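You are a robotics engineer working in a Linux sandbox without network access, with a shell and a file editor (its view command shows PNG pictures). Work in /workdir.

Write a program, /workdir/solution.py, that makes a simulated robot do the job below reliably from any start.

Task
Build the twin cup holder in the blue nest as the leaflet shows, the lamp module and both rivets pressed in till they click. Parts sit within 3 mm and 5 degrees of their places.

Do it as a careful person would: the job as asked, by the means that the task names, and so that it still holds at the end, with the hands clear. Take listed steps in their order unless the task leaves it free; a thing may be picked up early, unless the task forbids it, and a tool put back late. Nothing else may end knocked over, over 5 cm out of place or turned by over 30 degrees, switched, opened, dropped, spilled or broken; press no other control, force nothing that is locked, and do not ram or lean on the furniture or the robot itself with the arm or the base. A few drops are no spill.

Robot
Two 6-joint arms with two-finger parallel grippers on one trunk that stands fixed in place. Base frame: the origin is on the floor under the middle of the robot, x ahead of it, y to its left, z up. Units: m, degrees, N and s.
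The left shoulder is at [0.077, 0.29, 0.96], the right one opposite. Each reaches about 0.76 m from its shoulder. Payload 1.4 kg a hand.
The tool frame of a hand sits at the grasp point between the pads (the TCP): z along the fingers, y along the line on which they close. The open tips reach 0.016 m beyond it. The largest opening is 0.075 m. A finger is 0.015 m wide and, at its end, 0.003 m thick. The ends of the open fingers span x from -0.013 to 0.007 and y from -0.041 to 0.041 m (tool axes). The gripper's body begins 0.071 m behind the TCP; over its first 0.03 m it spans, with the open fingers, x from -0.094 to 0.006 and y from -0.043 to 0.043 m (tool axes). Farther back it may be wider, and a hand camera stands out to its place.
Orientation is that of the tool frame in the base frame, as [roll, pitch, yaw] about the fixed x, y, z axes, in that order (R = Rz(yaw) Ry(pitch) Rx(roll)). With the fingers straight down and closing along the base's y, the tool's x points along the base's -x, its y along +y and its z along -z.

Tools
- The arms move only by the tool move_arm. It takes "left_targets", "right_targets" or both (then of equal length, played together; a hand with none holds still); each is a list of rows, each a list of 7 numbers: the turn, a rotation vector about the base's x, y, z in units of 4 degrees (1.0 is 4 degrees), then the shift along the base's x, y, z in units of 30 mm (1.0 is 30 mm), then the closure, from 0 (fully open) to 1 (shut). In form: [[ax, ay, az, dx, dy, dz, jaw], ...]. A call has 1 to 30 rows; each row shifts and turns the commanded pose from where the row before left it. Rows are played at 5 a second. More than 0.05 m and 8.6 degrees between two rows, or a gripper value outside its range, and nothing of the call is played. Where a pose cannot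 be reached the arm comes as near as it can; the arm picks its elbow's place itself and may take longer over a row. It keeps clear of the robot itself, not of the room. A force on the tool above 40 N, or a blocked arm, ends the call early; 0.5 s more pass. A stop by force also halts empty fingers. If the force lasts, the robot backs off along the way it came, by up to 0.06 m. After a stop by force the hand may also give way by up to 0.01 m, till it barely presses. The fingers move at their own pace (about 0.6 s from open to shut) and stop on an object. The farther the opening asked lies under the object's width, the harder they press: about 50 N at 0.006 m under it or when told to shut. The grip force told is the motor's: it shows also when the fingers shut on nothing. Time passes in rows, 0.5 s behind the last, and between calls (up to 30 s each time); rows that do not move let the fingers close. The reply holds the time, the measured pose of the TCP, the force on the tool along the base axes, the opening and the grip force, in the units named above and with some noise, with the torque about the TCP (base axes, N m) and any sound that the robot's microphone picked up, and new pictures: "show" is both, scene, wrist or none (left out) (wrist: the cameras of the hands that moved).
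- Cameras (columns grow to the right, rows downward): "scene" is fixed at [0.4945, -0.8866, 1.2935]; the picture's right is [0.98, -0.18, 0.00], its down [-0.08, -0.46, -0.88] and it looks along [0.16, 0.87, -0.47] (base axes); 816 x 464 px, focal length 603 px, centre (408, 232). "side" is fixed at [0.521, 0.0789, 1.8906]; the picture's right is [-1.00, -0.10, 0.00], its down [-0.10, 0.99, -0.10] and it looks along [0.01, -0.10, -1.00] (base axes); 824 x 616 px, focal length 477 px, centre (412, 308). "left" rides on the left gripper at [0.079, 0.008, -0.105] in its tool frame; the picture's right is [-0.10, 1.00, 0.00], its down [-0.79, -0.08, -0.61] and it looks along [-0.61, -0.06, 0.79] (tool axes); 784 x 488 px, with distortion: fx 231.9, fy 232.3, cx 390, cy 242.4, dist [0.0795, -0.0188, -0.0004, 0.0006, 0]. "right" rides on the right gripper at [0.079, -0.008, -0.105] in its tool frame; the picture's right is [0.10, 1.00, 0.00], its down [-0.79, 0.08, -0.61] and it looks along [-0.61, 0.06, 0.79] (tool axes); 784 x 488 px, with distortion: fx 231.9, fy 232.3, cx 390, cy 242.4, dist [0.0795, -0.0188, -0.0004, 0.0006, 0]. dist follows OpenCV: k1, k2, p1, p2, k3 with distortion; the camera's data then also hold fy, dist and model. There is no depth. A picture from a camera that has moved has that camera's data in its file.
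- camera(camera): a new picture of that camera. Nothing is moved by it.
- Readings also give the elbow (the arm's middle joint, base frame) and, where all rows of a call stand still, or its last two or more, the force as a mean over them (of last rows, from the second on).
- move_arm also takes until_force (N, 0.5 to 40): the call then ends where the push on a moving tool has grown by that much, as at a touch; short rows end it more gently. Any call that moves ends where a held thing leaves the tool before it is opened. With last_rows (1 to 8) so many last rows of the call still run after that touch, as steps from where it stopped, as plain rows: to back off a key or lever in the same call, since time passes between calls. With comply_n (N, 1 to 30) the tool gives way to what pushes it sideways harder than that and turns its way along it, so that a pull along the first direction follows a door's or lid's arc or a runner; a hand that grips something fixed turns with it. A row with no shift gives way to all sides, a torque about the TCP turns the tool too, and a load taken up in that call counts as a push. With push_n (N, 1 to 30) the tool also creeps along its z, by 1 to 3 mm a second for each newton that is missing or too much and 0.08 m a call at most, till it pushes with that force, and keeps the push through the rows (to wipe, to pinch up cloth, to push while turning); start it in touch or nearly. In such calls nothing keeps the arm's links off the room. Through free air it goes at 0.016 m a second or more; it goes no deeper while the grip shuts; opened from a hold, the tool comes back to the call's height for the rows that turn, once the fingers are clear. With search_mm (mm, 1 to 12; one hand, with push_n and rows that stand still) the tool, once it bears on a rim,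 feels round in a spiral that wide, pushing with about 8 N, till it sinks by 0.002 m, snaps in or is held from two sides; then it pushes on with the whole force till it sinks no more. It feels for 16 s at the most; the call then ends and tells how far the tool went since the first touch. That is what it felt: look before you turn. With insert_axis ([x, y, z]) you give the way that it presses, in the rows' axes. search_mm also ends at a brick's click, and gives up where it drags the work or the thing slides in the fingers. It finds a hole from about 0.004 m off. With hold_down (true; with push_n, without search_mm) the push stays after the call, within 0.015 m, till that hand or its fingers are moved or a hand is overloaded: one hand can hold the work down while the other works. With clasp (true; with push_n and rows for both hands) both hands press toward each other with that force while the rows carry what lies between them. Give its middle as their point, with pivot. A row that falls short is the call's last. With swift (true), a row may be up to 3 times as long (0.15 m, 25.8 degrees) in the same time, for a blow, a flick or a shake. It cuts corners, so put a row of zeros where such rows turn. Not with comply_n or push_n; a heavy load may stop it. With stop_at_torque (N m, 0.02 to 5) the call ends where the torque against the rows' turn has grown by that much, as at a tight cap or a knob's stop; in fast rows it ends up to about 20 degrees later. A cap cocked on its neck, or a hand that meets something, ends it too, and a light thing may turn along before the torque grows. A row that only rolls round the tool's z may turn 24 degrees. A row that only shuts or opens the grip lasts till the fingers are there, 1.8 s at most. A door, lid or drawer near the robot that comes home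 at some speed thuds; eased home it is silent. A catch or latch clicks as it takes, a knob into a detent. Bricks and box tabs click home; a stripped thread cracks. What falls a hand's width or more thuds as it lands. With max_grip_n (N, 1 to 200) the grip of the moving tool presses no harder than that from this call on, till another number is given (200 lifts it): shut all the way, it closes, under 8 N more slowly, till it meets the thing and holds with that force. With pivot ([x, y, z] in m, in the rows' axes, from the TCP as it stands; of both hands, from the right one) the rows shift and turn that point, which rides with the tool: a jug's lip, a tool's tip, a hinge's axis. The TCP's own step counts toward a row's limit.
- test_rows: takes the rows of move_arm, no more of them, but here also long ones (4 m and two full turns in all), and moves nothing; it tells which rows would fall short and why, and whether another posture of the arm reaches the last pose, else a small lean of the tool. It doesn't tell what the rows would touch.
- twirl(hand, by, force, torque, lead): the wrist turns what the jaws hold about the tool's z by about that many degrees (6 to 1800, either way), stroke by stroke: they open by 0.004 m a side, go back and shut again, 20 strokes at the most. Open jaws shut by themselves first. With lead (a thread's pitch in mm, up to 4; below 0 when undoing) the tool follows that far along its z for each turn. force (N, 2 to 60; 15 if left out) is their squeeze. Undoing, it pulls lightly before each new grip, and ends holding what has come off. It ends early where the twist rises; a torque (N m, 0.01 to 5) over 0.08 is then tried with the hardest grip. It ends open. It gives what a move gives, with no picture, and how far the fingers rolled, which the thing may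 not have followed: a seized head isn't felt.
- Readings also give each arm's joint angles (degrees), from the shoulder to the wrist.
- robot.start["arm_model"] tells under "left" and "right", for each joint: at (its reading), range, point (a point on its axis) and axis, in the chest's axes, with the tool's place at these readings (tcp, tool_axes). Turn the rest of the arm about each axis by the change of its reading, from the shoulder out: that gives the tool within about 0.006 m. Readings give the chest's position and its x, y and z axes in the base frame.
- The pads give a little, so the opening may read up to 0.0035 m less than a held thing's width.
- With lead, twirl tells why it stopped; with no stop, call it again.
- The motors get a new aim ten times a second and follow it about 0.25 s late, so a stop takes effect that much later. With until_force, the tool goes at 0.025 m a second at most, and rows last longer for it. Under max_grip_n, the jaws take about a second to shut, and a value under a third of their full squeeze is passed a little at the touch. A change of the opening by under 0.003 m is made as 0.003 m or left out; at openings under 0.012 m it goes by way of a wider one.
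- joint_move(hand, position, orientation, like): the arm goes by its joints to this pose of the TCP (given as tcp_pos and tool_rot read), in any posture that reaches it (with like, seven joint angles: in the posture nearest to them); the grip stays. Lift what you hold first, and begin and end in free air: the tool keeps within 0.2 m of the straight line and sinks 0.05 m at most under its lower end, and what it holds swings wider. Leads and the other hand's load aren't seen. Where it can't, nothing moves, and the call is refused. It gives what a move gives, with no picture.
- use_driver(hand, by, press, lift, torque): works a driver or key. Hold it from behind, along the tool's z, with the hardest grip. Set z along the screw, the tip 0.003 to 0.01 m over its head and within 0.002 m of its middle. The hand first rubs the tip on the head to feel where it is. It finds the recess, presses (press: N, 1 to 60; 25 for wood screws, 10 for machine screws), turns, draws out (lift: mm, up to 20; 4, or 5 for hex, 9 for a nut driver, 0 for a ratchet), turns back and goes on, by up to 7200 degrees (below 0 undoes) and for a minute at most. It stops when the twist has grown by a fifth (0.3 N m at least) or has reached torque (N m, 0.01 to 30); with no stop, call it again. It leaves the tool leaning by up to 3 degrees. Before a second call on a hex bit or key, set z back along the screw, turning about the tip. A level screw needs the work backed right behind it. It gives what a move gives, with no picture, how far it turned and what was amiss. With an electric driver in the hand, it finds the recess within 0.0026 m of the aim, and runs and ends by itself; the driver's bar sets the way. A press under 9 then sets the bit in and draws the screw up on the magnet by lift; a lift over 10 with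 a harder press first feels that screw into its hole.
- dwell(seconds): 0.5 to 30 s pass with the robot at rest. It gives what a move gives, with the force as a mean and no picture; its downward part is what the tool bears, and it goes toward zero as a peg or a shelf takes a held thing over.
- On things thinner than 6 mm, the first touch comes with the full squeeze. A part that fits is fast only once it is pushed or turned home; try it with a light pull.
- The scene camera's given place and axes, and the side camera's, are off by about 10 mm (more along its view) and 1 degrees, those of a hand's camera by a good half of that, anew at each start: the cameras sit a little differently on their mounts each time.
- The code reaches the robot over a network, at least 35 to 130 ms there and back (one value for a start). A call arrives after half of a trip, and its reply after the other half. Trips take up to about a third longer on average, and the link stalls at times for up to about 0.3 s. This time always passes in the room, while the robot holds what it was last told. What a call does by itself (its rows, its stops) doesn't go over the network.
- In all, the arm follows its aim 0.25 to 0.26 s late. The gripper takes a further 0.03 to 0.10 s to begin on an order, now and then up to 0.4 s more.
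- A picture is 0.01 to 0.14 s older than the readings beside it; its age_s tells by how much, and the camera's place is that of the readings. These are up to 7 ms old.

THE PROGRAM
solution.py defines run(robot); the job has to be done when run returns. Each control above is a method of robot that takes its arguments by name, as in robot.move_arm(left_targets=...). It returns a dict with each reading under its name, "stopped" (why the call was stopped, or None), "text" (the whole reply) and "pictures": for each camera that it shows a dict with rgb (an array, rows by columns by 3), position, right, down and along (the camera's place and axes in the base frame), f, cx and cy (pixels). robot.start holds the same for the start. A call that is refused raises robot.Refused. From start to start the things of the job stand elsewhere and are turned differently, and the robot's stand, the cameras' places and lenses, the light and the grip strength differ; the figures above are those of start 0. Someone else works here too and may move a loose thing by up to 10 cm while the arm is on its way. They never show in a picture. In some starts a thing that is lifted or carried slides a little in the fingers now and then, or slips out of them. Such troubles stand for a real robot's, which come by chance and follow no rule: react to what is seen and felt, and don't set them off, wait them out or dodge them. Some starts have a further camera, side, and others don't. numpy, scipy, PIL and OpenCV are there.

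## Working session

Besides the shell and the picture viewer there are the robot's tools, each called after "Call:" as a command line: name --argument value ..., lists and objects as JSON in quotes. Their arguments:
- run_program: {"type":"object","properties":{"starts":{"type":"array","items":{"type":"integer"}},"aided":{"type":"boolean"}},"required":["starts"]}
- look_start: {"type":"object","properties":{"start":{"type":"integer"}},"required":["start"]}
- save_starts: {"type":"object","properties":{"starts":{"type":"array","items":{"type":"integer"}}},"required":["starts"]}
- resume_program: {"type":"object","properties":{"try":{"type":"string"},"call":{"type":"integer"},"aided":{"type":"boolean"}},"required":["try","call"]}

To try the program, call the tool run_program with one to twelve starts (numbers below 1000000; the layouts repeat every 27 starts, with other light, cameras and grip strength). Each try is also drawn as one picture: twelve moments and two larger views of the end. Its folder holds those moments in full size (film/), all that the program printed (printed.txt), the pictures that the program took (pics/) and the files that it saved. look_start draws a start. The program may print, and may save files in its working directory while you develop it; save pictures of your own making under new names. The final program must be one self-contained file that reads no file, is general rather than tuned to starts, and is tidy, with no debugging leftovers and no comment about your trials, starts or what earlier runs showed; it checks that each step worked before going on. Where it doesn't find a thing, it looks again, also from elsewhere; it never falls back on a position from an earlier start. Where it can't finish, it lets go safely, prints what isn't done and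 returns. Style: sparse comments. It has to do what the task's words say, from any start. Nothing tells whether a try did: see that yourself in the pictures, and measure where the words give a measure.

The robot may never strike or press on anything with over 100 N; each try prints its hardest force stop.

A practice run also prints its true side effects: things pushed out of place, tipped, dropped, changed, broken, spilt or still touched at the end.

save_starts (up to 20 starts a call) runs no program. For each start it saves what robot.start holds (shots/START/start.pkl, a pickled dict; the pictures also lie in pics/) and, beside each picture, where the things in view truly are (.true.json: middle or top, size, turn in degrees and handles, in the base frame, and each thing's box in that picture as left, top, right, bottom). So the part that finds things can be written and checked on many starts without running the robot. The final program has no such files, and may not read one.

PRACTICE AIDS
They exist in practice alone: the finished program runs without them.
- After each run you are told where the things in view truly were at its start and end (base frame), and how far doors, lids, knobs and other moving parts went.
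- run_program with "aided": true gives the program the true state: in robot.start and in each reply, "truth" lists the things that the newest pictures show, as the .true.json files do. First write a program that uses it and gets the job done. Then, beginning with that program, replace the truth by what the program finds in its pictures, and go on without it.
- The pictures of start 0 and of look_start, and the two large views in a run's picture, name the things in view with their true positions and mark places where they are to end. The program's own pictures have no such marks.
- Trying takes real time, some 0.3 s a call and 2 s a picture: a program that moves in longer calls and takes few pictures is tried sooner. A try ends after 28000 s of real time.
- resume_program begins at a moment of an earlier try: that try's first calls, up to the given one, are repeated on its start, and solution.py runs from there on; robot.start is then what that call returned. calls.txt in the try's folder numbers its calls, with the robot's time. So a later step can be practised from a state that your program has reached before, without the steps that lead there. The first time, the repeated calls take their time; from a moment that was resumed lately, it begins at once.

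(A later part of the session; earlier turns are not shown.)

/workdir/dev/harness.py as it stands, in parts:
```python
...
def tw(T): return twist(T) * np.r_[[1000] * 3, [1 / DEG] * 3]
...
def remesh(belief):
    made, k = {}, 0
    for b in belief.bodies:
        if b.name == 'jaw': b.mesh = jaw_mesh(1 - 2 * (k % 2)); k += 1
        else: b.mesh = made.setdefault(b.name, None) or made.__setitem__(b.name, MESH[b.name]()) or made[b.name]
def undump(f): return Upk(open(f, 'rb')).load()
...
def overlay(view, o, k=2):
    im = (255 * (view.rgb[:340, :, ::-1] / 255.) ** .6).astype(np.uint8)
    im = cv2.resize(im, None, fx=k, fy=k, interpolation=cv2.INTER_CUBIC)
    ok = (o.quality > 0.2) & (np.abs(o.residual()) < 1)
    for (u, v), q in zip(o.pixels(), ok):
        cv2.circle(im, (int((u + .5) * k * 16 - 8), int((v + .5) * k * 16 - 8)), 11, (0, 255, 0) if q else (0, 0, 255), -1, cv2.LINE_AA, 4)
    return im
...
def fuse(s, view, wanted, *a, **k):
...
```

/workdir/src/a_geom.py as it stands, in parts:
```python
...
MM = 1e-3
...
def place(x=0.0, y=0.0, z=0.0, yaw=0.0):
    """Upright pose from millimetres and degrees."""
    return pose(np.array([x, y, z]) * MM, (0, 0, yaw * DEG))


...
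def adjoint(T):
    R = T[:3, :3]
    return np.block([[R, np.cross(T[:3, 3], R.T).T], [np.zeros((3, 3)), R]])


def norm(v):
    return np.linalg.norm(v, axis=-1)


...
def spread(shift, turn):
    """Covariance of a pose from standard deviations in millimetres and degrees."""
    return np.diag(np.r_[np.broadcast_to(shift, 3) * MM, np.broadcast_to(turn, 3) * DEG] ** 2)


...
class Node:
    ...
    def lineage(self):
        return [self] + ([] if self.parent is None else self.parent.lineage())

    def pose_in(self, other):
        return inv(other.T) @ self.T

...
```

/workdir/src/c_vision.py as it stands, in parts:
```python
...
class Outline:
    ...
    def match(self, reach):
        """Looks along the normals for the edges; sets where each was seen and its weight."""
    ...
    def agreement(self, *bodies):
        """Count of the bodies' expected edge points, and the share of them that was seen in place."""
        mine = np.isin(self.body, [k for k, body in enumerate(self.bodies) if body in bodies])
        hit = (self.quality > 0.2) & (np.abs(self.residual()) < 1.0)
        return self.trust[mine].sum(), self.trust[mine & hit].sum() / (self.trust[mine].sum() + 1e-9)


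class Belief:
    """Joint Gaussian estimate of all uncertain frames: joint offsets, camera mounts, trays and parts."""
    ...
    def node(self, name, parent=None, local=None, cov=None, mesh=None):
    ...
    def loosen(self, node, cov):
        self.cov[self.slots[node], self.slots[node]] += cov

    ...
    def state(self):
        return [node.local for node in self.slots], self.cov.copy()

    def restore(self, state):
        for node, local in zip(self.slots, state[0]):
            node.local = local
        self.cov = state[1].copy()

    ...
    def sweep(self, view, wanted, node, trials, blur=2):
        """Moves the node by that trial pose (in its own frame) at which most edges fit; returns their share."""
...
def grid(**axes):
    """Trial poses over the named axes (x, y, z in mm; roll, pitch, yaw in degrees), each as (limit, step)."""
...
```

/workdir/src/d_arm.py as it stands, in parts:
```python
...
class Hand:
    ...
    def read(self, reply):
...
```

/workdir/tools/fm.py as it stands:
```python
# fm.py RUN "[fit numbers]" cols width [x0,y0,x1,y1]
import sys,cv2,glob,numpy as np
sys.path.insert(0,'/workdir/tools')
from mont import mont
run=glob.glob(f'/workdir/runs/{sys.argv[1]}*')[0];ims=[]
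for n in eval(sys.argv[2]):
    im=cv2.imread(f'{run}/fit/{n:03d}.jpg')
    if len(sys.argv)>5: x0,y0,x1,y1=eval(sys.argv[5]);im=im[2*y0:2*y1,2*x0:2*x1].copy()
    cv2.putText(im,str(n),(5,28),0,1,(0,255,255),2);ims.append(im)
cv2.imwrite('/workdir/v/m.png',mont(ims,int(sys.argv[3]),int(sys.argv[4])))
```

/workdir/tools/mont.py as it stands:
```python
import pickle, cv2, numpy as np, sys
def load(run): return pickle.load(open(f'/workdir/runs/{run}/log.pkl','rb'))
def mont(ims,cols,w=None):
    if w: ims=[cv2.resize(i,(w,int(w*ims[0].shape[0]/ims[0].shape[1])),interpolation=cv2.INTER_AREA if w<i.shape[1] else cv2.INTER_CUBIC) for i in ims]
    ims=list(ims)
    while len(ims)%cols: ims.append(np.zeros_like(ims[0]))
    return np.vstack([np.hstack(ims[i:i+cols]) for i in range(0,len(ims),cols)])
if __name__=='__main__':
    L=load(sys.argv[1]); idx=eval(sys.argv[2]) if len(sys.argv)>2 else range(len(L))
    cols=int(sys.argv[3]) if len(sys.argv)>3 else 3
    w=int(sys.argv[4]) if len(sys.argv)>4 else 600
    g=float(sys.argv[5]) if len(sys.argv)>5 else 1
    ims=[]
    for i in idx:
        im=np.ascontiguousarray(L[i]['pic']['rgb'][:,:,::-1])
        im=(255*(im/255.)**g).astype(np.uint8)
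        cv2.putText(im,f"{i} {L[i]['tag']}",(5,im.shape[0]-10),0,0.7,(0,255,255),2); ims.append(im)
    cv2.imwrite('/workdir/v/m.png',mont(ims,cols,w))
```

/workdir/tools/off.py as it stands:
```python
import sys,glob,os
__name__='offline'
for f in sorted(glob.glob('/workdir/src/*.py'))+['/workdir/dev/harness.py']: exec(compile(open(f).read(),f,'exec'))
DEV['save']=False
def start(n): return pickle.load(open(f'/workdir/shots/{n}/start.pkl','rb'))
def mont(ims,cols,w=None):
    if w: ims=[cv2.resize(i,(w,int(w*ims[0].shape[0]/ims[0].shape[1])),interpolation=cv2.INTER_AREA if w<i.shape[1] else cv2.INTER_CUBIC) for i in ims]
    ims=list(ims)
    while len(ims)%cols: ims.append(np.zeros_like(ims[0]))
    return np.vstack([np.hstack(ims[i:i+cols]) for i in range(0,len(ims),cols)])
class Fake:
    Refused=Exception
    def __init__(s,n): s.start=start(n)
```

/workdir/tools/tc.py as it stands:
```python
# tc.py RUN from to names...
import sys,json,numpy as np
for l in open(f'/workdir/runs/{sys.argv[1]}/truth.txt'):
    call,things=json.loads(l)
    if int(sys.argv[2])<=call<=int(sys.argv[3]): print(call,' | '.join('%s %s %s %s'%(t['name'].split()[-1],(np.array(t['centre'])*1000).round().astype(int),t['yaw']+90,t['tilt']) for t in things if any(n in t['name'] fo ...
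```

```bash
cd /workdir; cat > tools/bench.py <<'E'
exec(open('/workdir/tools/off.py').read())
import re
def cases(run):
    d=f'/workdir/runs/{run}';pics=[p for p in sorted(glob.glob(d+'/pics/*.png')) if '/000_' not in p]
    seen=[]
    for l in open(d+'/log.txt'):
        m=re.match(r'\[(\d+) .*\] fit (\d+)',l)
        if m and m[1] not in seen:
            seen.append(m[1]);n=int(m[2])
            b,view,wanted,a,k=undump(f'{d}/fit/{n:03d}.pkl')
            if len(a)<2: continue
            remesh(b)
            view.rgb=cv2.imread(pics[len(seen)-1])[:,:,::-1].copy();view.image=cv2.GaussianBlur(view.rgb.astype(np.float32),(0,0),0.6)
            tool=view.node.parent
            held=[w for w in wanted if tool in w.lineage()];group=[w for w in wanted if w not in held]
            yield n,b,view,tool,group,held
E
cat > /tmp/b.py <<'E'
exec(open('/workdir/tools/bench.py').read())
Belief.fuse=_fuse
def rel(view,group): return group[0].pose_in(view.node)
for run in sys.argv[1:]:
  for n,b,view,tool,group,held in cases(run):
    if n>int(os.environ.get('N',999)): break
    prior=b.state();out=[];t=time.time()
    def rec(o): out.append((o.agreement(*group)[1],rel(view,group)))
    rec(b.fuse(view,group+held,(6,4,3,2,1.5),prior));first=b.state()
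    b.cov=prior[1].copy();b.loosen(tool,spread(4,.5));rec(b.fuse(view,group+held,(14,12,9,6,4,3,2,1.5),prior))
    b.restore(prior);b.loosen(tool,spread(5,.5));b.sweep(view,group,tool,grid(x=(14,2),y=(14,2),z=(15,3)));rec(b.fuse(view,group+held,(6,4,3,2,1.5),prior))
    b.restore(prior);b.loosen(tool,spread(8,.5));b.sweep(view,group,tool,grid(x=(28,3.5),y=(28,3.5),z=(28,3.5)),3);rec(b.fuse(view,group+held,(10,8,6,4,3,2,1.5),prior))
    d=[norm((o[1]-out[0][1])[:3,3])/MM for o in out]
    if max(d)>1.5: print(run[4:],n,group[0].name,[h.name for h in held],' '.join('%.2f/%.1f'%(o[0],x) for o,x in zip(out,d)),flush=True)
E
(python3 /tmp/b.py 021_start8 021_start11 021_start3 021_start7 021_start4 > /tmp/o1 2>&1 &  N=70 python3 /tmp/b.py 021_start9 021_start5 > /tmp/o2 2>&1; wait); cat /tmp/o1 /tmp/o2
```

```text
start8 11 nest [] 0.02/0.0 0.69/21.5 0.70/21.7 0.70/21.7
start8 15 tray [] 0.19/0.0 0.74/5.9 0.73/5.9 0.73/5.9
start8 18 nest ['housing'] 0.79/0.0 0.79/3.0 0.78/3.0 0.79/3.0
start8 19 nest ['housing'] 0.84/0.0 0.85/3.2 0.83/3.3 0.84/3.3
start8 20 nest ['housing'] 0.84/0.0 0.81/3.9 0.80/4.0 0.81/4.0
start8 21 nest ['housing'] 0.81/0.0 0.81/3.9 0.81/4.6 0.81/4.1
start8 22 nest ['housing'] 0.79/0.0 0.82/2.6 0.79/2.8 0.82/2.5
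start8 23 nest ['housing'] 0.68/0.0 0.84/4.3 0.84/4.3 0.85/4.3
start8 24 nest ['housing'] 0.86/0.0 0.82/3.6 0.82/3.6 0.81/3.7
start8 25 nest ['housing'] 0.84/0.0 0.83/3.4 0.82/4.7 0.82/3.7
start8 26 nest ['housing'] 0.80/0.0 0.84/1.6 0.84/4.1 0.85/1.6
start8 27 nest ['housing'] 0.68/0.0 0.87/4.5 0.88/4.5 0.89/4.5
start8 28 nest ['housing'] 0.84/0.0 0.85/3.5 0.84/3.6 0.84/3.6
start8 29 nest ['housing'] 0.81/0.0 0.82/2.4 0.81/2.5 0.81/2.4
start8 30 nest ['housing'] 0.65/0.0 0.82/4.5 0.83/4.5 0.83/4.5
start8 31 nest ['housing'] 0.82/0.0 0.83/3.3 0.82/3.5 0.82/3.6
start8 32 nest ['housing'] 0.78/0.0 0.82/3.2 0.82/3.2 0.82/3.2
start8 33 nest [] 0.25/0.0 0.27/3.7 0.32/8.1 0.62/5.2
start11 14 tray [] 0.35/0.0 0.80/2.8 0.80/2.8 0.80/2.8
start11 17 nest ['housing'] 0.06/0.0 0.09/7.4 0.11/10.6 0.66/16.6
start3 11 nest [] 0.02/0.0 0.03/4.1 0.09/25.4 0.18/55.4
start3 25 nest [] 0.00/0.0 0.27/44.5 0.40/10.3 0.36/23.4
start3 27 nest [] 0.15/0.0 0.42/2.9 0.43/2.9 0.42/2.9
start3 29 nest [] 0.05/0.0 0.08/0.9 0.11/13.3 0.34/14.7
start3 31 nest [] 0.16/0.0 0.41/7.6 0.39/2.2 0.39/3.9
start3 33 nest [] 0.00/0.0 0.07/9.7 0.31/20.4 0.39/20.9
start7 11 nest [] 0.01/0.0 0.54/8.4 0.54/8.4 0.54/8.4
start7 29 tray [] 0.09/0.0 0.12/2.7 0.20/16.9 0.80/27.1
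start4 11 nest [] 0.15/0.0 0.43/2.0 0.89/7.7 0.89/7.7
start4 15 tray [] 0.18/0.0 0.56/6.8 0.80/7.7 0.80/7.7
start4 21 nest ['housing'] 0.24/0.0 0.75/2.1 0.76/2.1 0.75/2.1
start4 27 tray [] 0.14/0.0 0.74/5.5 0.74/5.5 0.75/5.6
start9 20 nest ['housing'] 0.09/0.0 0.14/6.9 0.80/18.7 0.80/18.7
start9 29 nest ['mat'] 0.20/0.0 0.73/6.5 0.73/6.5 0.73/6.5
start5 14 tray [] 0.17/0.0 0.79/6.3 0.79/6.3 0.79/6.3
start5 20 nest ['housing'] 0.01/0.0 0.80/11.8 0.79/11.8 0.11/7.8
start5 61 tray [] 0.76/0.0 0.76/0.1 0.76/0.1 0.49/5.5
start5 68 tray [] 0.75/0.0 0.75/0.0 0.75/0.0 0.51/3.2
```

```bash
cd /workdir; cat > /tmp/c.py <<'E'
exec(open('/workdir/tools/bench.py').read())
Belief.fuse=_fuse
ims=[]
for run,nn in (('021_start8',21),('021_start9',23)):
  for n,b,view,tool,group,held in cases(run):
    if n<nn: continue
    prior=b.state()
    b.loosen(tool,spread(5,.5));b.sweep(view,group,tool,grid(x=(14,2),y=(14,2),z=(15,3)));o=b.fuse(view,group+held,(6,4,3,2,1.5),prior)
    print(n,tw(held[0].pose_in(group[0])))
    ims.append(overlay(view,o,3)[0:660,100:2200]);break
cv2.imwrite('/workdir/v/m.png',mont(ims,1,1800))
E
python3 /tmp/c.py; python3 tools/tc.py 021_start9 29 32 nest housing;grep "fit 2[0-4] " runs/021_start9/log.txt
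```

```text
21 [ 2.32  3.22 20.88 -0.    0.59  0.14]
23 [-0.84  2.42 19.26  0.21  0.36  0.21]
29 nest [427 -66 749] 0.0 0 | housing [437 -58 802] -1.0 3
30 nest [427 -66 749] 0.0 0 | housing [437 -58 801] -1.0 3
31 nest [427 -66 749] 0.0 0 | housing [428 -64 797] 0.0 0
32 nest [427 -66 749] 0.0 0 | housing [427 -63 795] 0.0 0
[30 69s] fit 20 0.4s nest:358/0.09/1.5 housing:1078/0.69/0.2
[30 69s] fit 21 0.5s nest:320/0.80/3.8 housing:1083/0.71/0.2
[31 73s] fit 22 0.3s nest:363/0.84/0.5 housing:1070/0.71/0.0
[32 75s] fit 23 0.3s nest:388/0.80/0.2 housing:1075/0.70/0.0
[33 78s] fit 24 0.3s nest:360/0.83/0.1 housing:1079/0.69/0.0
```

View /workdir/v/m.png

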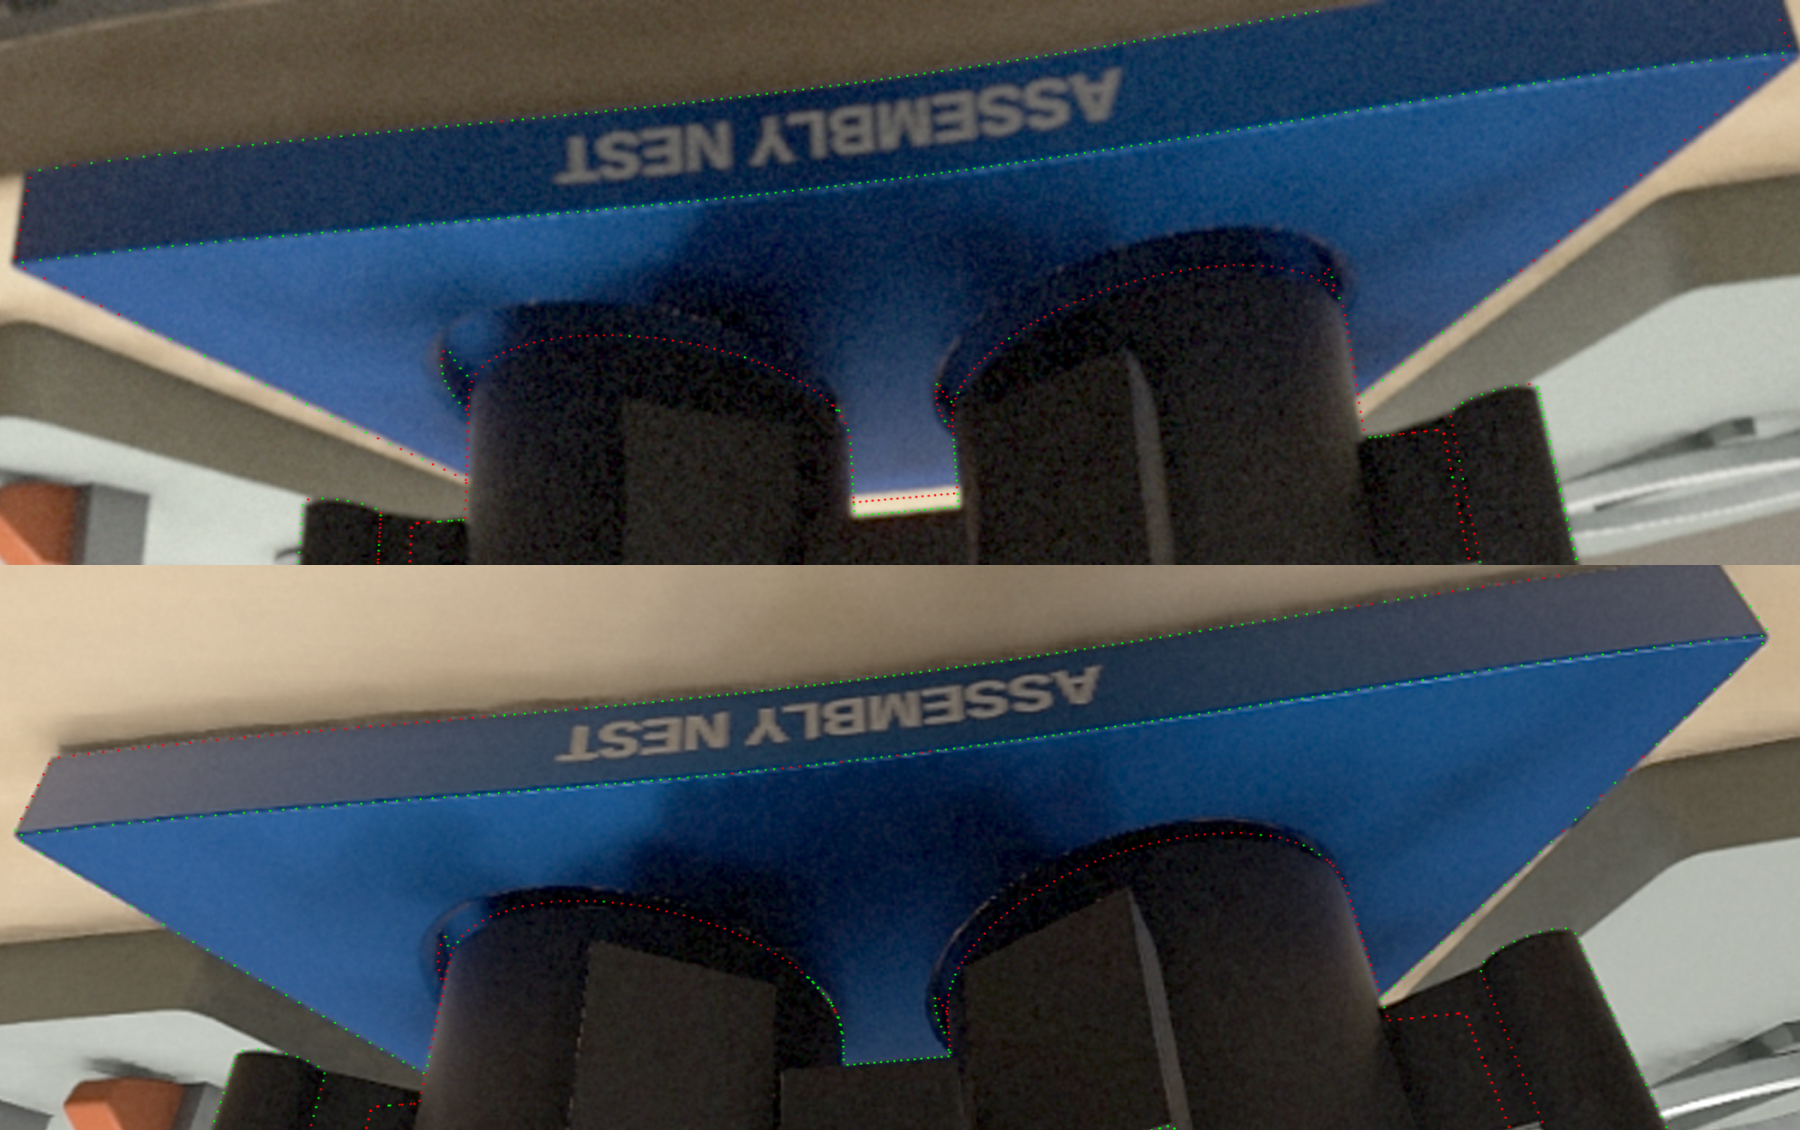

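```bash
cd /workdir; cat > /tmp/b.py <<'E'
exec(open('/workdir/tools/bench.py').read())
Belief.fuse=_fuse
def rel(view,group): return group[0].pose_in(view.node)
A=adjoint(place(z=-240))
def wob(s,t): return A@spread(s,t)@A.T
for run in sys.argv[1:]:
  for n,b,view,tool,group,held in cases(run):
    if n>int(os.environ.get('N',999)): break
    if not held or held[0].name!='housing':continue
    prior=b.state();out=[];t=time.time()
    def rec(o): out.append((o.agreement(*group)[1],tw(held[0].pose_in(group[0]))-[0,0,8,0,0,0],tw(tool.local)))
    b.loosen(tool,wob(1.5,1));rec(b.fuse(view,group+held,(6,4,3,2,1.5),prior))
    b.restore(prior);b.loosen(tool,wob(1.5,1));rec(b.fuse(view,group+held,(14,12,9,6,4,3,2,1.5),prior))
    b.restore(prior);b.loosen(tool,wob(4,1.5));b.sweep(view,group,tool,grid(x=(28,3.5),y=(28,3.5),z=(28,3.5)),3);rec(b.fuse(view,group+held,(12,10,8,6,4,3,2,1.5),prior))
    print(run[4:],n,' '.join('%.2f %s'%(o[0],o[1][[0,1,2,4]].round(1)) for o in out),out[-1][2].round(1),flush=True)
E
(python3 /tmp/b.py 021_start8 021_start11  > /tmp/o1 2>&1 &  N=30 python3 /tmp/b.py 021_start9 021_start5 021_start6 021_start4 > /tmp/o2 2>&1; wait); cat /tmp/o1 /tmp/o2; for s in 9 5 6 4; do python3 tools/tc.py 021_start$s 24 36 nest housing | grep -v "housing .[56]" | uniq -f1; done
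```

```text
start8 18 0.79 [-9.9  5.6 21.2  3.2] 0.78 [-9.9  5.7 21.2  3.2] 0.79 [-9.9  5.4 21.   3.5] [ 1.6  1.8  0.5 -0.8  1.4  0.2]
start8 19 0.85 [-1.8  1.1 13.8  0.3] 0.80 [-0.6  3.7 12.2  0.7] 0.84 [-0.1  3.2 11.4  1.1] [ 0.8  1.2  2.1 -0.6  1.4  0.2]
start8 20 0.84 [-1.1  0.4 14.5  0.4] 0.77 [-0.3  3.3 13.3  0.6] 0.82 [ 0.6  2.5 11.8  1.2] [ 0.5  1.6  2.3 -0.7  1.4  0.2]
start8 21 0.82 [ 0.7 -0.4 15.2 -0.1] 0.78 [ 1.9  1.9 13.6  0.3] 0.82 [ 2.5  1.9 12.5  0.8] [ 0.5  1.8  2.7 -0.7  1.4  0.2]
start8 22 0.81 [ 8.3 -1.3 10.1 -1.5] 0.81 [ 8.9 -0.7  9.2 -1.2] 0.80 [ 9.2 -0.4  8.6 -0.9] [ 0.5  0.6  2.  -0.5  1.2  0.2]
start8 23 0.72 [ 1.1  1.2 30.5 -0.3] 0.89 [ 2.6  2.6 28.9 -0.6] 0.82 [ 2.8  3.  29.  -0.9] [ 0.9  2.6  1.6 -0.3 -0.1  0.2]
start8 24 0.85 [-0.6 -0.7 14.7  0.2] 0.79 [ 0.5  0.8 13.2  0.6] 0.82 [ 1.   1.6 12.2  1.1] [ 0.6  2.2  2.3 -0.6  1.4  0.2]
start8 25 0.85 [ 0.1 -0.5 15.1 -0.1] 0.80 [ 1.3  1.1 13.5  0.3] 0.83 [ 1.8  1.7 12.5  0.7] [ 0.6  1.7  2.4 -0.6  1.3  0.2]
start8 26 0.81 [ 3.8 -1.4  9.5 -0.5] 0.82 [ 3.8 -1.3  9.4 -0.5] 0.84 [ 4.3 -1.   8.6 -0.1] [ 0.6 -0.4  1.2 -0.5  1.2  0.2]
start8 27 0.72 [ 1.   1.2 31.2 -0.3] 0.88 [ 2.4  2.6 29.6 -0.3] 0.82 [ 2.5  3.3 29.8 -0.8] [ 0.4  2.6  1.4 -0.3 -0.2  0.2]
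start8 28 0.84 [-0.2  0.3 13.9  0.1] 0.82 [ 1.   2.4 12.3  0.6] 0.84 [ 1.3  2.7 11.6  0.9] [ 0.7  1.9  1.9 -0.6  1.4  0.2]
start8 29 0.80 [ 6.6 -1.1  9.8 -1. ] 0.80 [ 7.1 -0.3  9.  -0.8] 0.81 [ 7.5 -0.2  8.3 -0.5] [ 1.   0.   1.6 -0.6  1.2  0.2]
start8 30 0.75 [ 2.2  2.1 30.5 -0.1] 0.85 [ 2.4  2.6 30.4 -0.2] 0.82 [ 2.6  3.3 30.5 -0.7] [ 0.7  2.9  1.1 -0.3 -0.2  0.2]
start8 31 0.83 [ 0.1  0.2 16.   0.1] 0.79 [ 1.2  1.6 14.4  0.5] 0.82 [ 1.6  2.  13.7  0.8] [ 0.7  1.2  1.6 -0.9  1.3  0.2]
start8 32 0.77 [ 7.9  1.2 10.5 -1.2] 0.80 [ 8.3  1.5  9.9 -1. ] 0.81 [ 8.7  2.   9.  -0.7] [ 0.3  1.2  1.9 -0.8  1.2  0.1]
start11 17 0.05 [-3.9  4.6 26.2  0.9] 0.09 [-2.8  7.6 22.   1.2] 0.65 [-23.1   6.9  21.8   1.8] [ 6.5  2.7  1.4 -0.7  0.7 -0.2]
start9 20 0.09 [-8.   6.4 20.9  2. ] 0.13 [-9.1  8.  17.3  1.9] 0.80 [ 8.3  8.5 17.3  1.7] [-0.1  1.5  5.  -0.3 -0.1  1. ]
start9 22 0.83 [-0.5  1.2 13.2  0.7] 0.83 [-0.5  1.1 13.2  0.7] 0.83 [-0.5  1.2 13.2  0.8] [-0.7  2.3  6.2 -0.5  0.3  0.6]
start9 23 0.81 [-0.8  2.4 11.3  0.3] 0.81 [-0.8  2.4 11.3  0.3] 0.81 [-0.8  2.4 11.2  0.4] [-0.5  3.2  6.1 -0.5  0.3  0.5]
start9 24 0.83 [-0.3 -0.6 16.6  0. ] 0.82 [-0.3 -0.6 16.6  0. ] 0.82 [-0.3 -0.8 16.6  0. ] [-0.6  2.8  6.  -0.6  0.3  0.5]
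start9 25 0.63 [-1.2 -0.1 -0.1  0.7] 0.63 [-1.2 -0.1 -0.   0.6] 0.65 [-1.2 -0.5 -0.1  0.7] [-0.1  1.5  5.8 -0.8  0.6  0.5]
start5 20 0.01 [-6.2  4.9 27.   1.5] 0.80 [-16.    9.1  25.2   2.1] 0.10 [-8.7  9.8 25.2  1.7] [ 1.6  1.9  0.8 -0.4  0.1 -0.1]
start5 22 0.81 [-1.   0.7 14.1  0.1] 0.81 [-1.   0.7 14.1  0.2] 0.80 [-1.   0.6 14.1  0.2] [ 3.  -0.2  1.  -0.5  0.4  0.2]
start5 23 0.80 [-0.1  0.5 16.3 -0. ] 0.80 [-0.1  0.4 16.3 -0. ] 0.79 [-0.1  0.3 16.3 -0.1] [ 3.8 -0.3 -0.4 -0.5  0.3  0.2]
start5 24 0.66 [ 0.  -0.8  0.3  0.1] 0.67 [ 0.  -0.8  0.3  0.1] 0.65 [ 0.  -1.2  0.3  0.1] [ 3.9 -1.1 -0.4 -0.6  0.5  0.1]
start6 20 0.77 [-7.6  5.5 26.1  1.5] 0.77 [-7.6  5.5 26.1  1.5] 0.77 [-7.7  5.5 26.1  1.4] [ 1.6  2.   0.3 -0.5 -0.1 -0.1]
start6 21 0.76 [-0.6  1.1 14.6 -0.1] 0.76 [-0.6  1.1 14.6 -0.1] 0.77 [-0.6  0.9 14.7 -0.1] [ 0.9  0.9  0.7 -0.4 -0.  -0. ]
start6 22 0.78 [-1.2  1.5 12.1  0.3] 0.78 [-1.2  1.5 12.1  0.3] 0.78 [-1.2  1.5 12.1  0.3] [ 1.   1.   0.5 -0.3 -0.  -0. ]
start6 23 0.77 [-1.  -1.4 15.9  0. ] 0.77 [-1.  -1.4 15.9  0. ] 0.76 [-1.  -1.5 15.9 -0. ] [ 1.1  1.   0.3 -0.4 -0.1 -0. ]
start6 24 0.75 [-0.1  0.7 15.2  0. ] 0.75 [-0.1  0.7 15.2  0. ] 0.74 [-0.1  0.5 15.2 -0. ] [ 1.2  0.8  0.4 -0.4 -0.1  0. ]
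start6 25 0.66 [0.3 0.3 0.5 0.2] 0.66 [0.3 0.3 0.5 0.2] 0.66 [ 0.2 -0.4  0.4  0.3] [ 0.9  0.4  0.8 -0.6  0.2  0. ]
start4 21 0.25 [-5.9  4.4 25.   1.3] 0.74 [-4.   4.7 25.1  1.2] 0.74 [-4.   4.6 25.1  1.2] [-1.8  0.4  0.5 -0.3 -0.2 -0.2]
start4 23 0.78 [-1.3  0.7 14.5  0.3] 0.78 [-1.3  0.7 14.5  0.3] 0.77 [-1.3  0.6 14.5  0.4] [-1.9  0.   0.8 -0.3 -0.1 -0.1]
start4 24 0.72 [-0.2 -0.1 15.2  0.1] 0.72 [-0.2 -0.1 15.2  0.1] 0.72 [-0.2 -0.1 15.2  0.1] [-2.2  0.4  1.  -0.3 -0.1 -0.1]
start4 25 0.63 [-0.  -0.6  0.3  0.1] 0.63 [-0.  -0.6  0.3  0.1] 0.63 [-0.1 -0.9  0.3  0.1] [-2.3 -0.2  1.  -0.5  0.1 -0.1]
29 nest [427 -66 749] 0.0 0 | housing [437 -58 802] -1.0 3
30 nest [427 -66 749] 0.0 0 | housing [437 -58 801] -1.0 3
31 nest [427 -66 749] 0.0 0 | housing [428 -64 797] 0.0 0
32 nest [427 -66 749] 0.0 0 | housing [427 -63 795] 0.0 0
33 nest [427 -66 749] 0.0 0 | housing [427 -66 801] 0.0 0
34 nest [427 -66 749] 0.0 0 | housing [428 -66 791] 0.0 1
35 nest [427 -66 749] 0.0 0 | housing [427 -65 785] 0.0 0
28 nest [454  -8 749] 0.0 0 | housing [439   2 809] 1.0 2
29 nest [454  -8 749] 0.0 0 | housing [453  -7 799] 0.0 0
30 nest [454  -8 749] 0.0 0 | housing [454  -7 801] 0.0 1
31 nest [454  -8 749] 0.0 0 | housing [454  -8 785] 0.0 1
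33 nest [454  -8 749] 0.0 0 | housing [454  -8 784] 0.0 0
27 nest [442  15 749] 0.0 0 | housing [436  20 810] 1.0 1
28 nest [442  15 749] 0.0 0 | housing [442  15 799] 0.0 1
29 nest [442  15 749] 0.0 0 | housing [442  16 796] 1.0 1
30 nest [442  15 749] 0.0 0 | housing [442  13 800] 0.0 0
31 nest [442  15 749] 0.0 0 | housing [443  15 799] 0.0 0
32 nest [442  15 749] 0.0 0 | housing [443  14 785] 0.0 0
34 nest [442  15 749] 0.0 0 | housing [443  14 784] 0.0 0
35 nest [442  15 749] 0.0 0 | housing [443  15 784] 0.0 0
29 nest [445  -8 749] 0.0 0 | housing [443  -4 811] 1.0 1
30 nest [445  -8 749] 0.0 0 | housing [443  -4 809] 1.0 2
31 nest [445  -8 749] 0.0 0 | housing [445  -7 799] 1.0 0
32 nest [445  -8 749] 0.0 0 | housing [446  -8 799] 0.0 0
33 nest [445  -8 749] 0.0 0 | housing [446  -8 785] 0.0 0
35 nest [445  -8 749] 0.0 0 | housing [446  -8 784] 0.0 0
36 nest [445  -8 749] 0.0 0 | housing [445  -8 784] 0.0 0
```

```bash
cd /workdir; grep "fit.*plate.*\|INSTALL" runs/021_start9/log.txt | tail -32 | cut -c1-170 | grep -A12 "INSTALL plate"; n=$(grep -A14 "INSTALL plate" runs/021_start9/log.txt | grep "fit.*nest.*plate" | sed -n 3p | awk '{print $4}'); m=$(grep "fit.*nest.*rivet" runs/021_start9/log.txt | sed -n 4p | awk '{print $4}'); python3 tools/fm.py 021_start9 "[$n,$m]" 1 1400
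```

```text
Traceback (most recent call last):
  File "/workdir/tools/fm.py", line 6, in <module>
    for n in eval(sys.argv[2]):
             ~~~~^^^^^^^^^^^^^
  File "<string>", line 1
    [,134]
     ^
SyntaxError: invalid syntax
```

View /workdir/v/m.png

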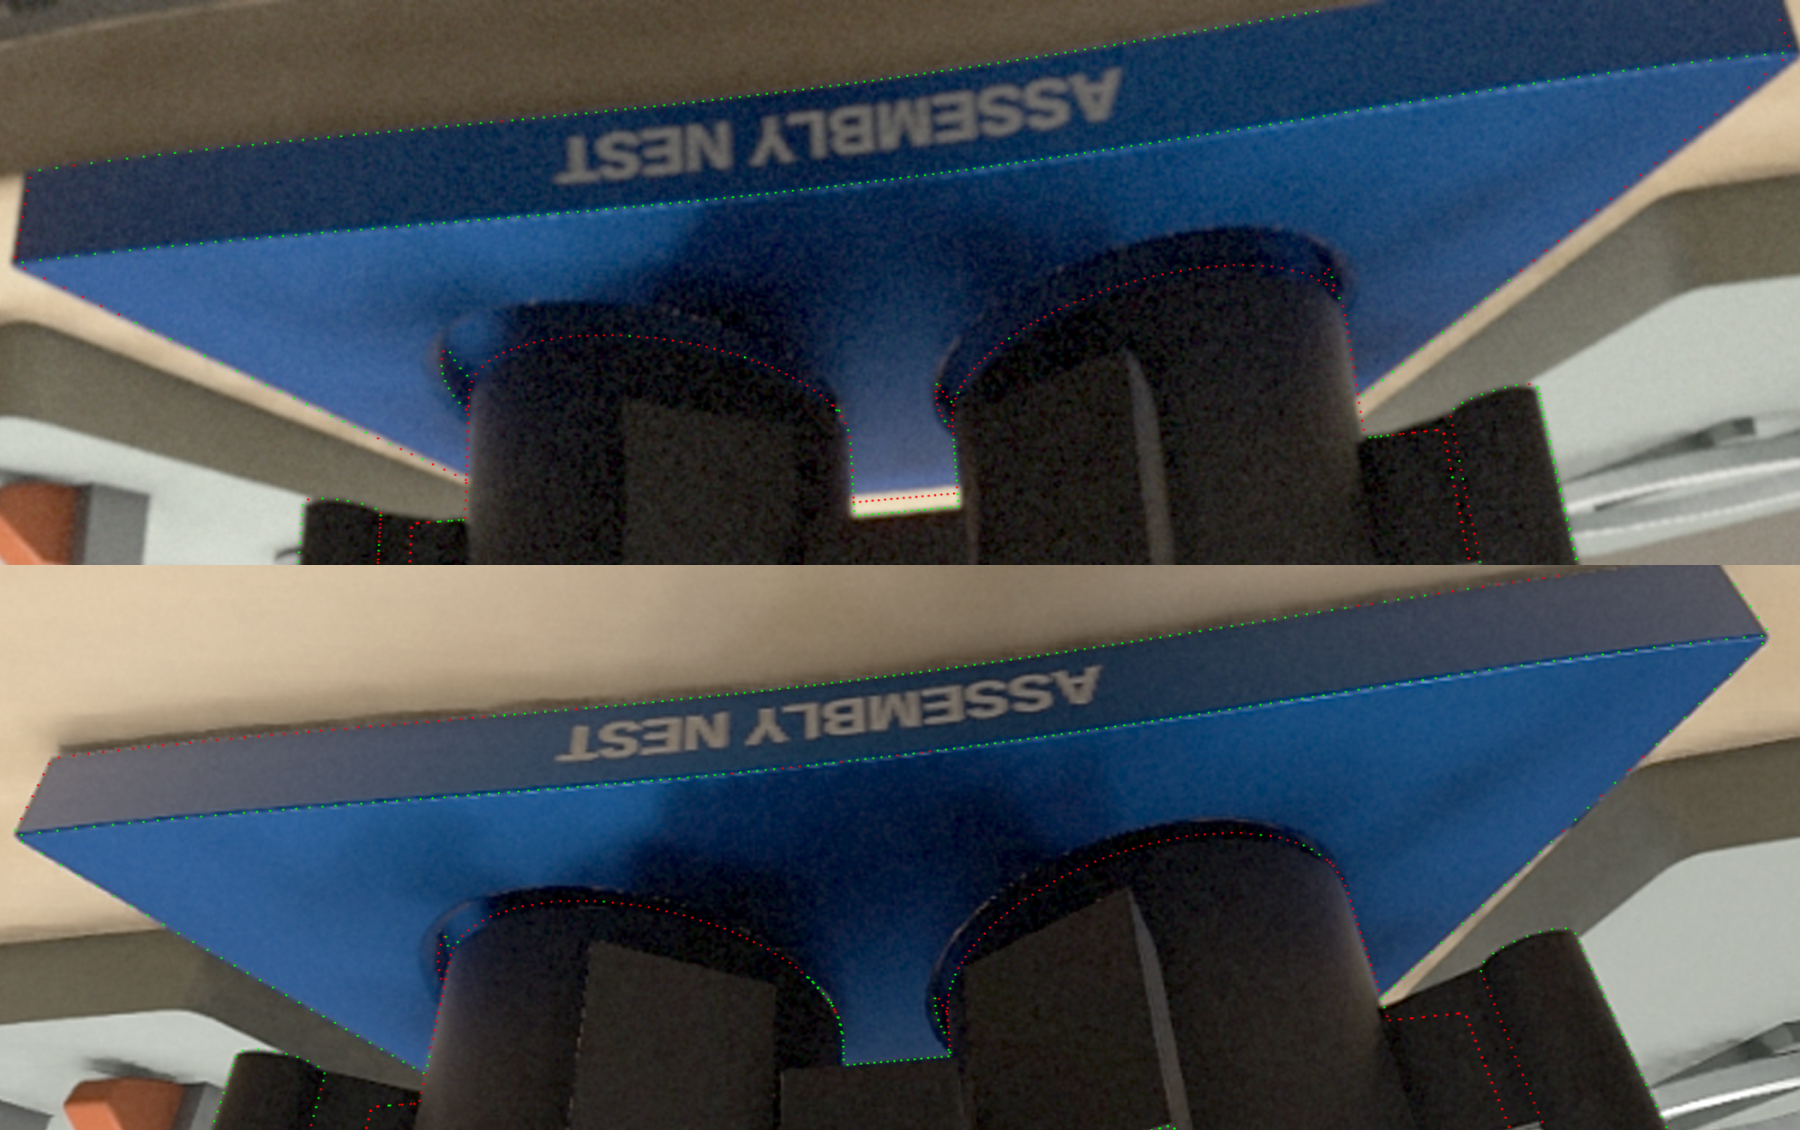

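```bash
cd /workdir; grep -A26 "INSTALL plate" runs/021_start9/log.txt | grep "] fit" | cut -c1-190; n=$(grep -A26 "INSTALL plate" runs/021_start9/log.txt | grep "fit.*nest.*plate" | sed -n 3p | awk '{print $4}'); python3 tools/fm.py 021_start9 "[$n,134]" 1 1300
```

```text
[190 458s] fit 103 0.2s tray:20/0.90/2.4 plate:812/0.39/2.5
[190 458s] fit 104 0.2s tray:20/0.00/1.8 plate:794/0.34/1.8
[191 461s] fit 105 0.2s tray:64/0.91/0.6 plate:801/0.36/0.6
[191 461s] fit 106 0.3s tray:47/0.02/1.6 plate:829/0.44/1.7
[192 464s] fit 107 0.2s tray:89/0.78/1.9 plate:769/0.63/1.9
[193 466s] fit 108 0.1s tray:63/0.76/0.1 plate:806/0.65/0.1
[194 469s] fit 109 0.2s tray:75/0.75/0.1 plate:796/0.64/0.1
[197 478s] fit 110 0.5s nest:178/0.57/1.1 ring:110/0.83/1.0 finger:15/0.69/1.3 finger:34/0.57/1.2 housing:677/0.40/1.1 mat:13/0.92/1.0 ring:140/0.89/0.7 finger:18/0.50/1.0 finger:36/0.43/1.1
[197 478s] fit 111 0.4s nest:178/0.57/1.1 ring:110/0.83/1.1 finger:15/0.69/1.3 finger:34/0.57/1.2 housing:678/0.40/1.1 mat:13/0.92/1.0 ring:139/0.89/0.7 finger:18/0.50/1.0 finger:36/0.41/1.2
[198 481s] fit 112 0.4s nest:285/0.58/0.3 ring:50/0.87/0.3 finger:32/0.51/0.3 housing:568/0.31/0.3 ring:71/0.84/0.4 finger:27/0.23/0.3 finger:10/0.40/0.3 plate:724/0.90/0.0
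[198 481s] fit 113 0.4s nest:285/0.58/0.3 ring:50/0.87/0.3 finger:32/0.51/0.3 housing:568/0.31/0.3 ring:71/0.84/0.4 finger:27/0.20/0.3 finger:10/0.30/0.3 plate:724/0.90/0.0
[199 485s] fit 114 0.4s nest:282/0.56/0.4 ring:54/0.89/0.4 finger:28/0.52/0.4 finger:3/0.21/0.4 housing:553/0.33/0.4 ring:70/0.86/0.4 finger:25/0.18/0.4 finger:10/0.72/0.4 plate:721/0.90/0.0
[199 485s] fit 115 0.4s nest:282/0.57/0.5 ring:54/0.89/0.4 finger:28/0.49/0.5 finger:3/0.21/0.4 housing:553/0.33/0.5 ring:70/0.86/0.5 finger:25/0.17/0.5 finger:10/0.81/0.5 plate:721/0.90/0.0
[200 488s] fit 116 0.4s nest:273/0.58/0.1 ring:55/0.89/0.1 finger:36/0.37/0.1 housing:577/0.33/0.1 ring:74/0.90/0.1 finger:29/0.19/0.1 finger:10/0.80/0.1 plate:731/0.88/0.0
[200 488s] fit 117 0.4s nest:273/0.58/0.0 ring:55/0.85/0.2 finger:36/0.40/0.1 housing:577/0.34/0.0 ring:74/0.90/0.1 finger:29/0.15/0.1 finger:10/0.80/0.1 plate:731/0.88/0.0
```

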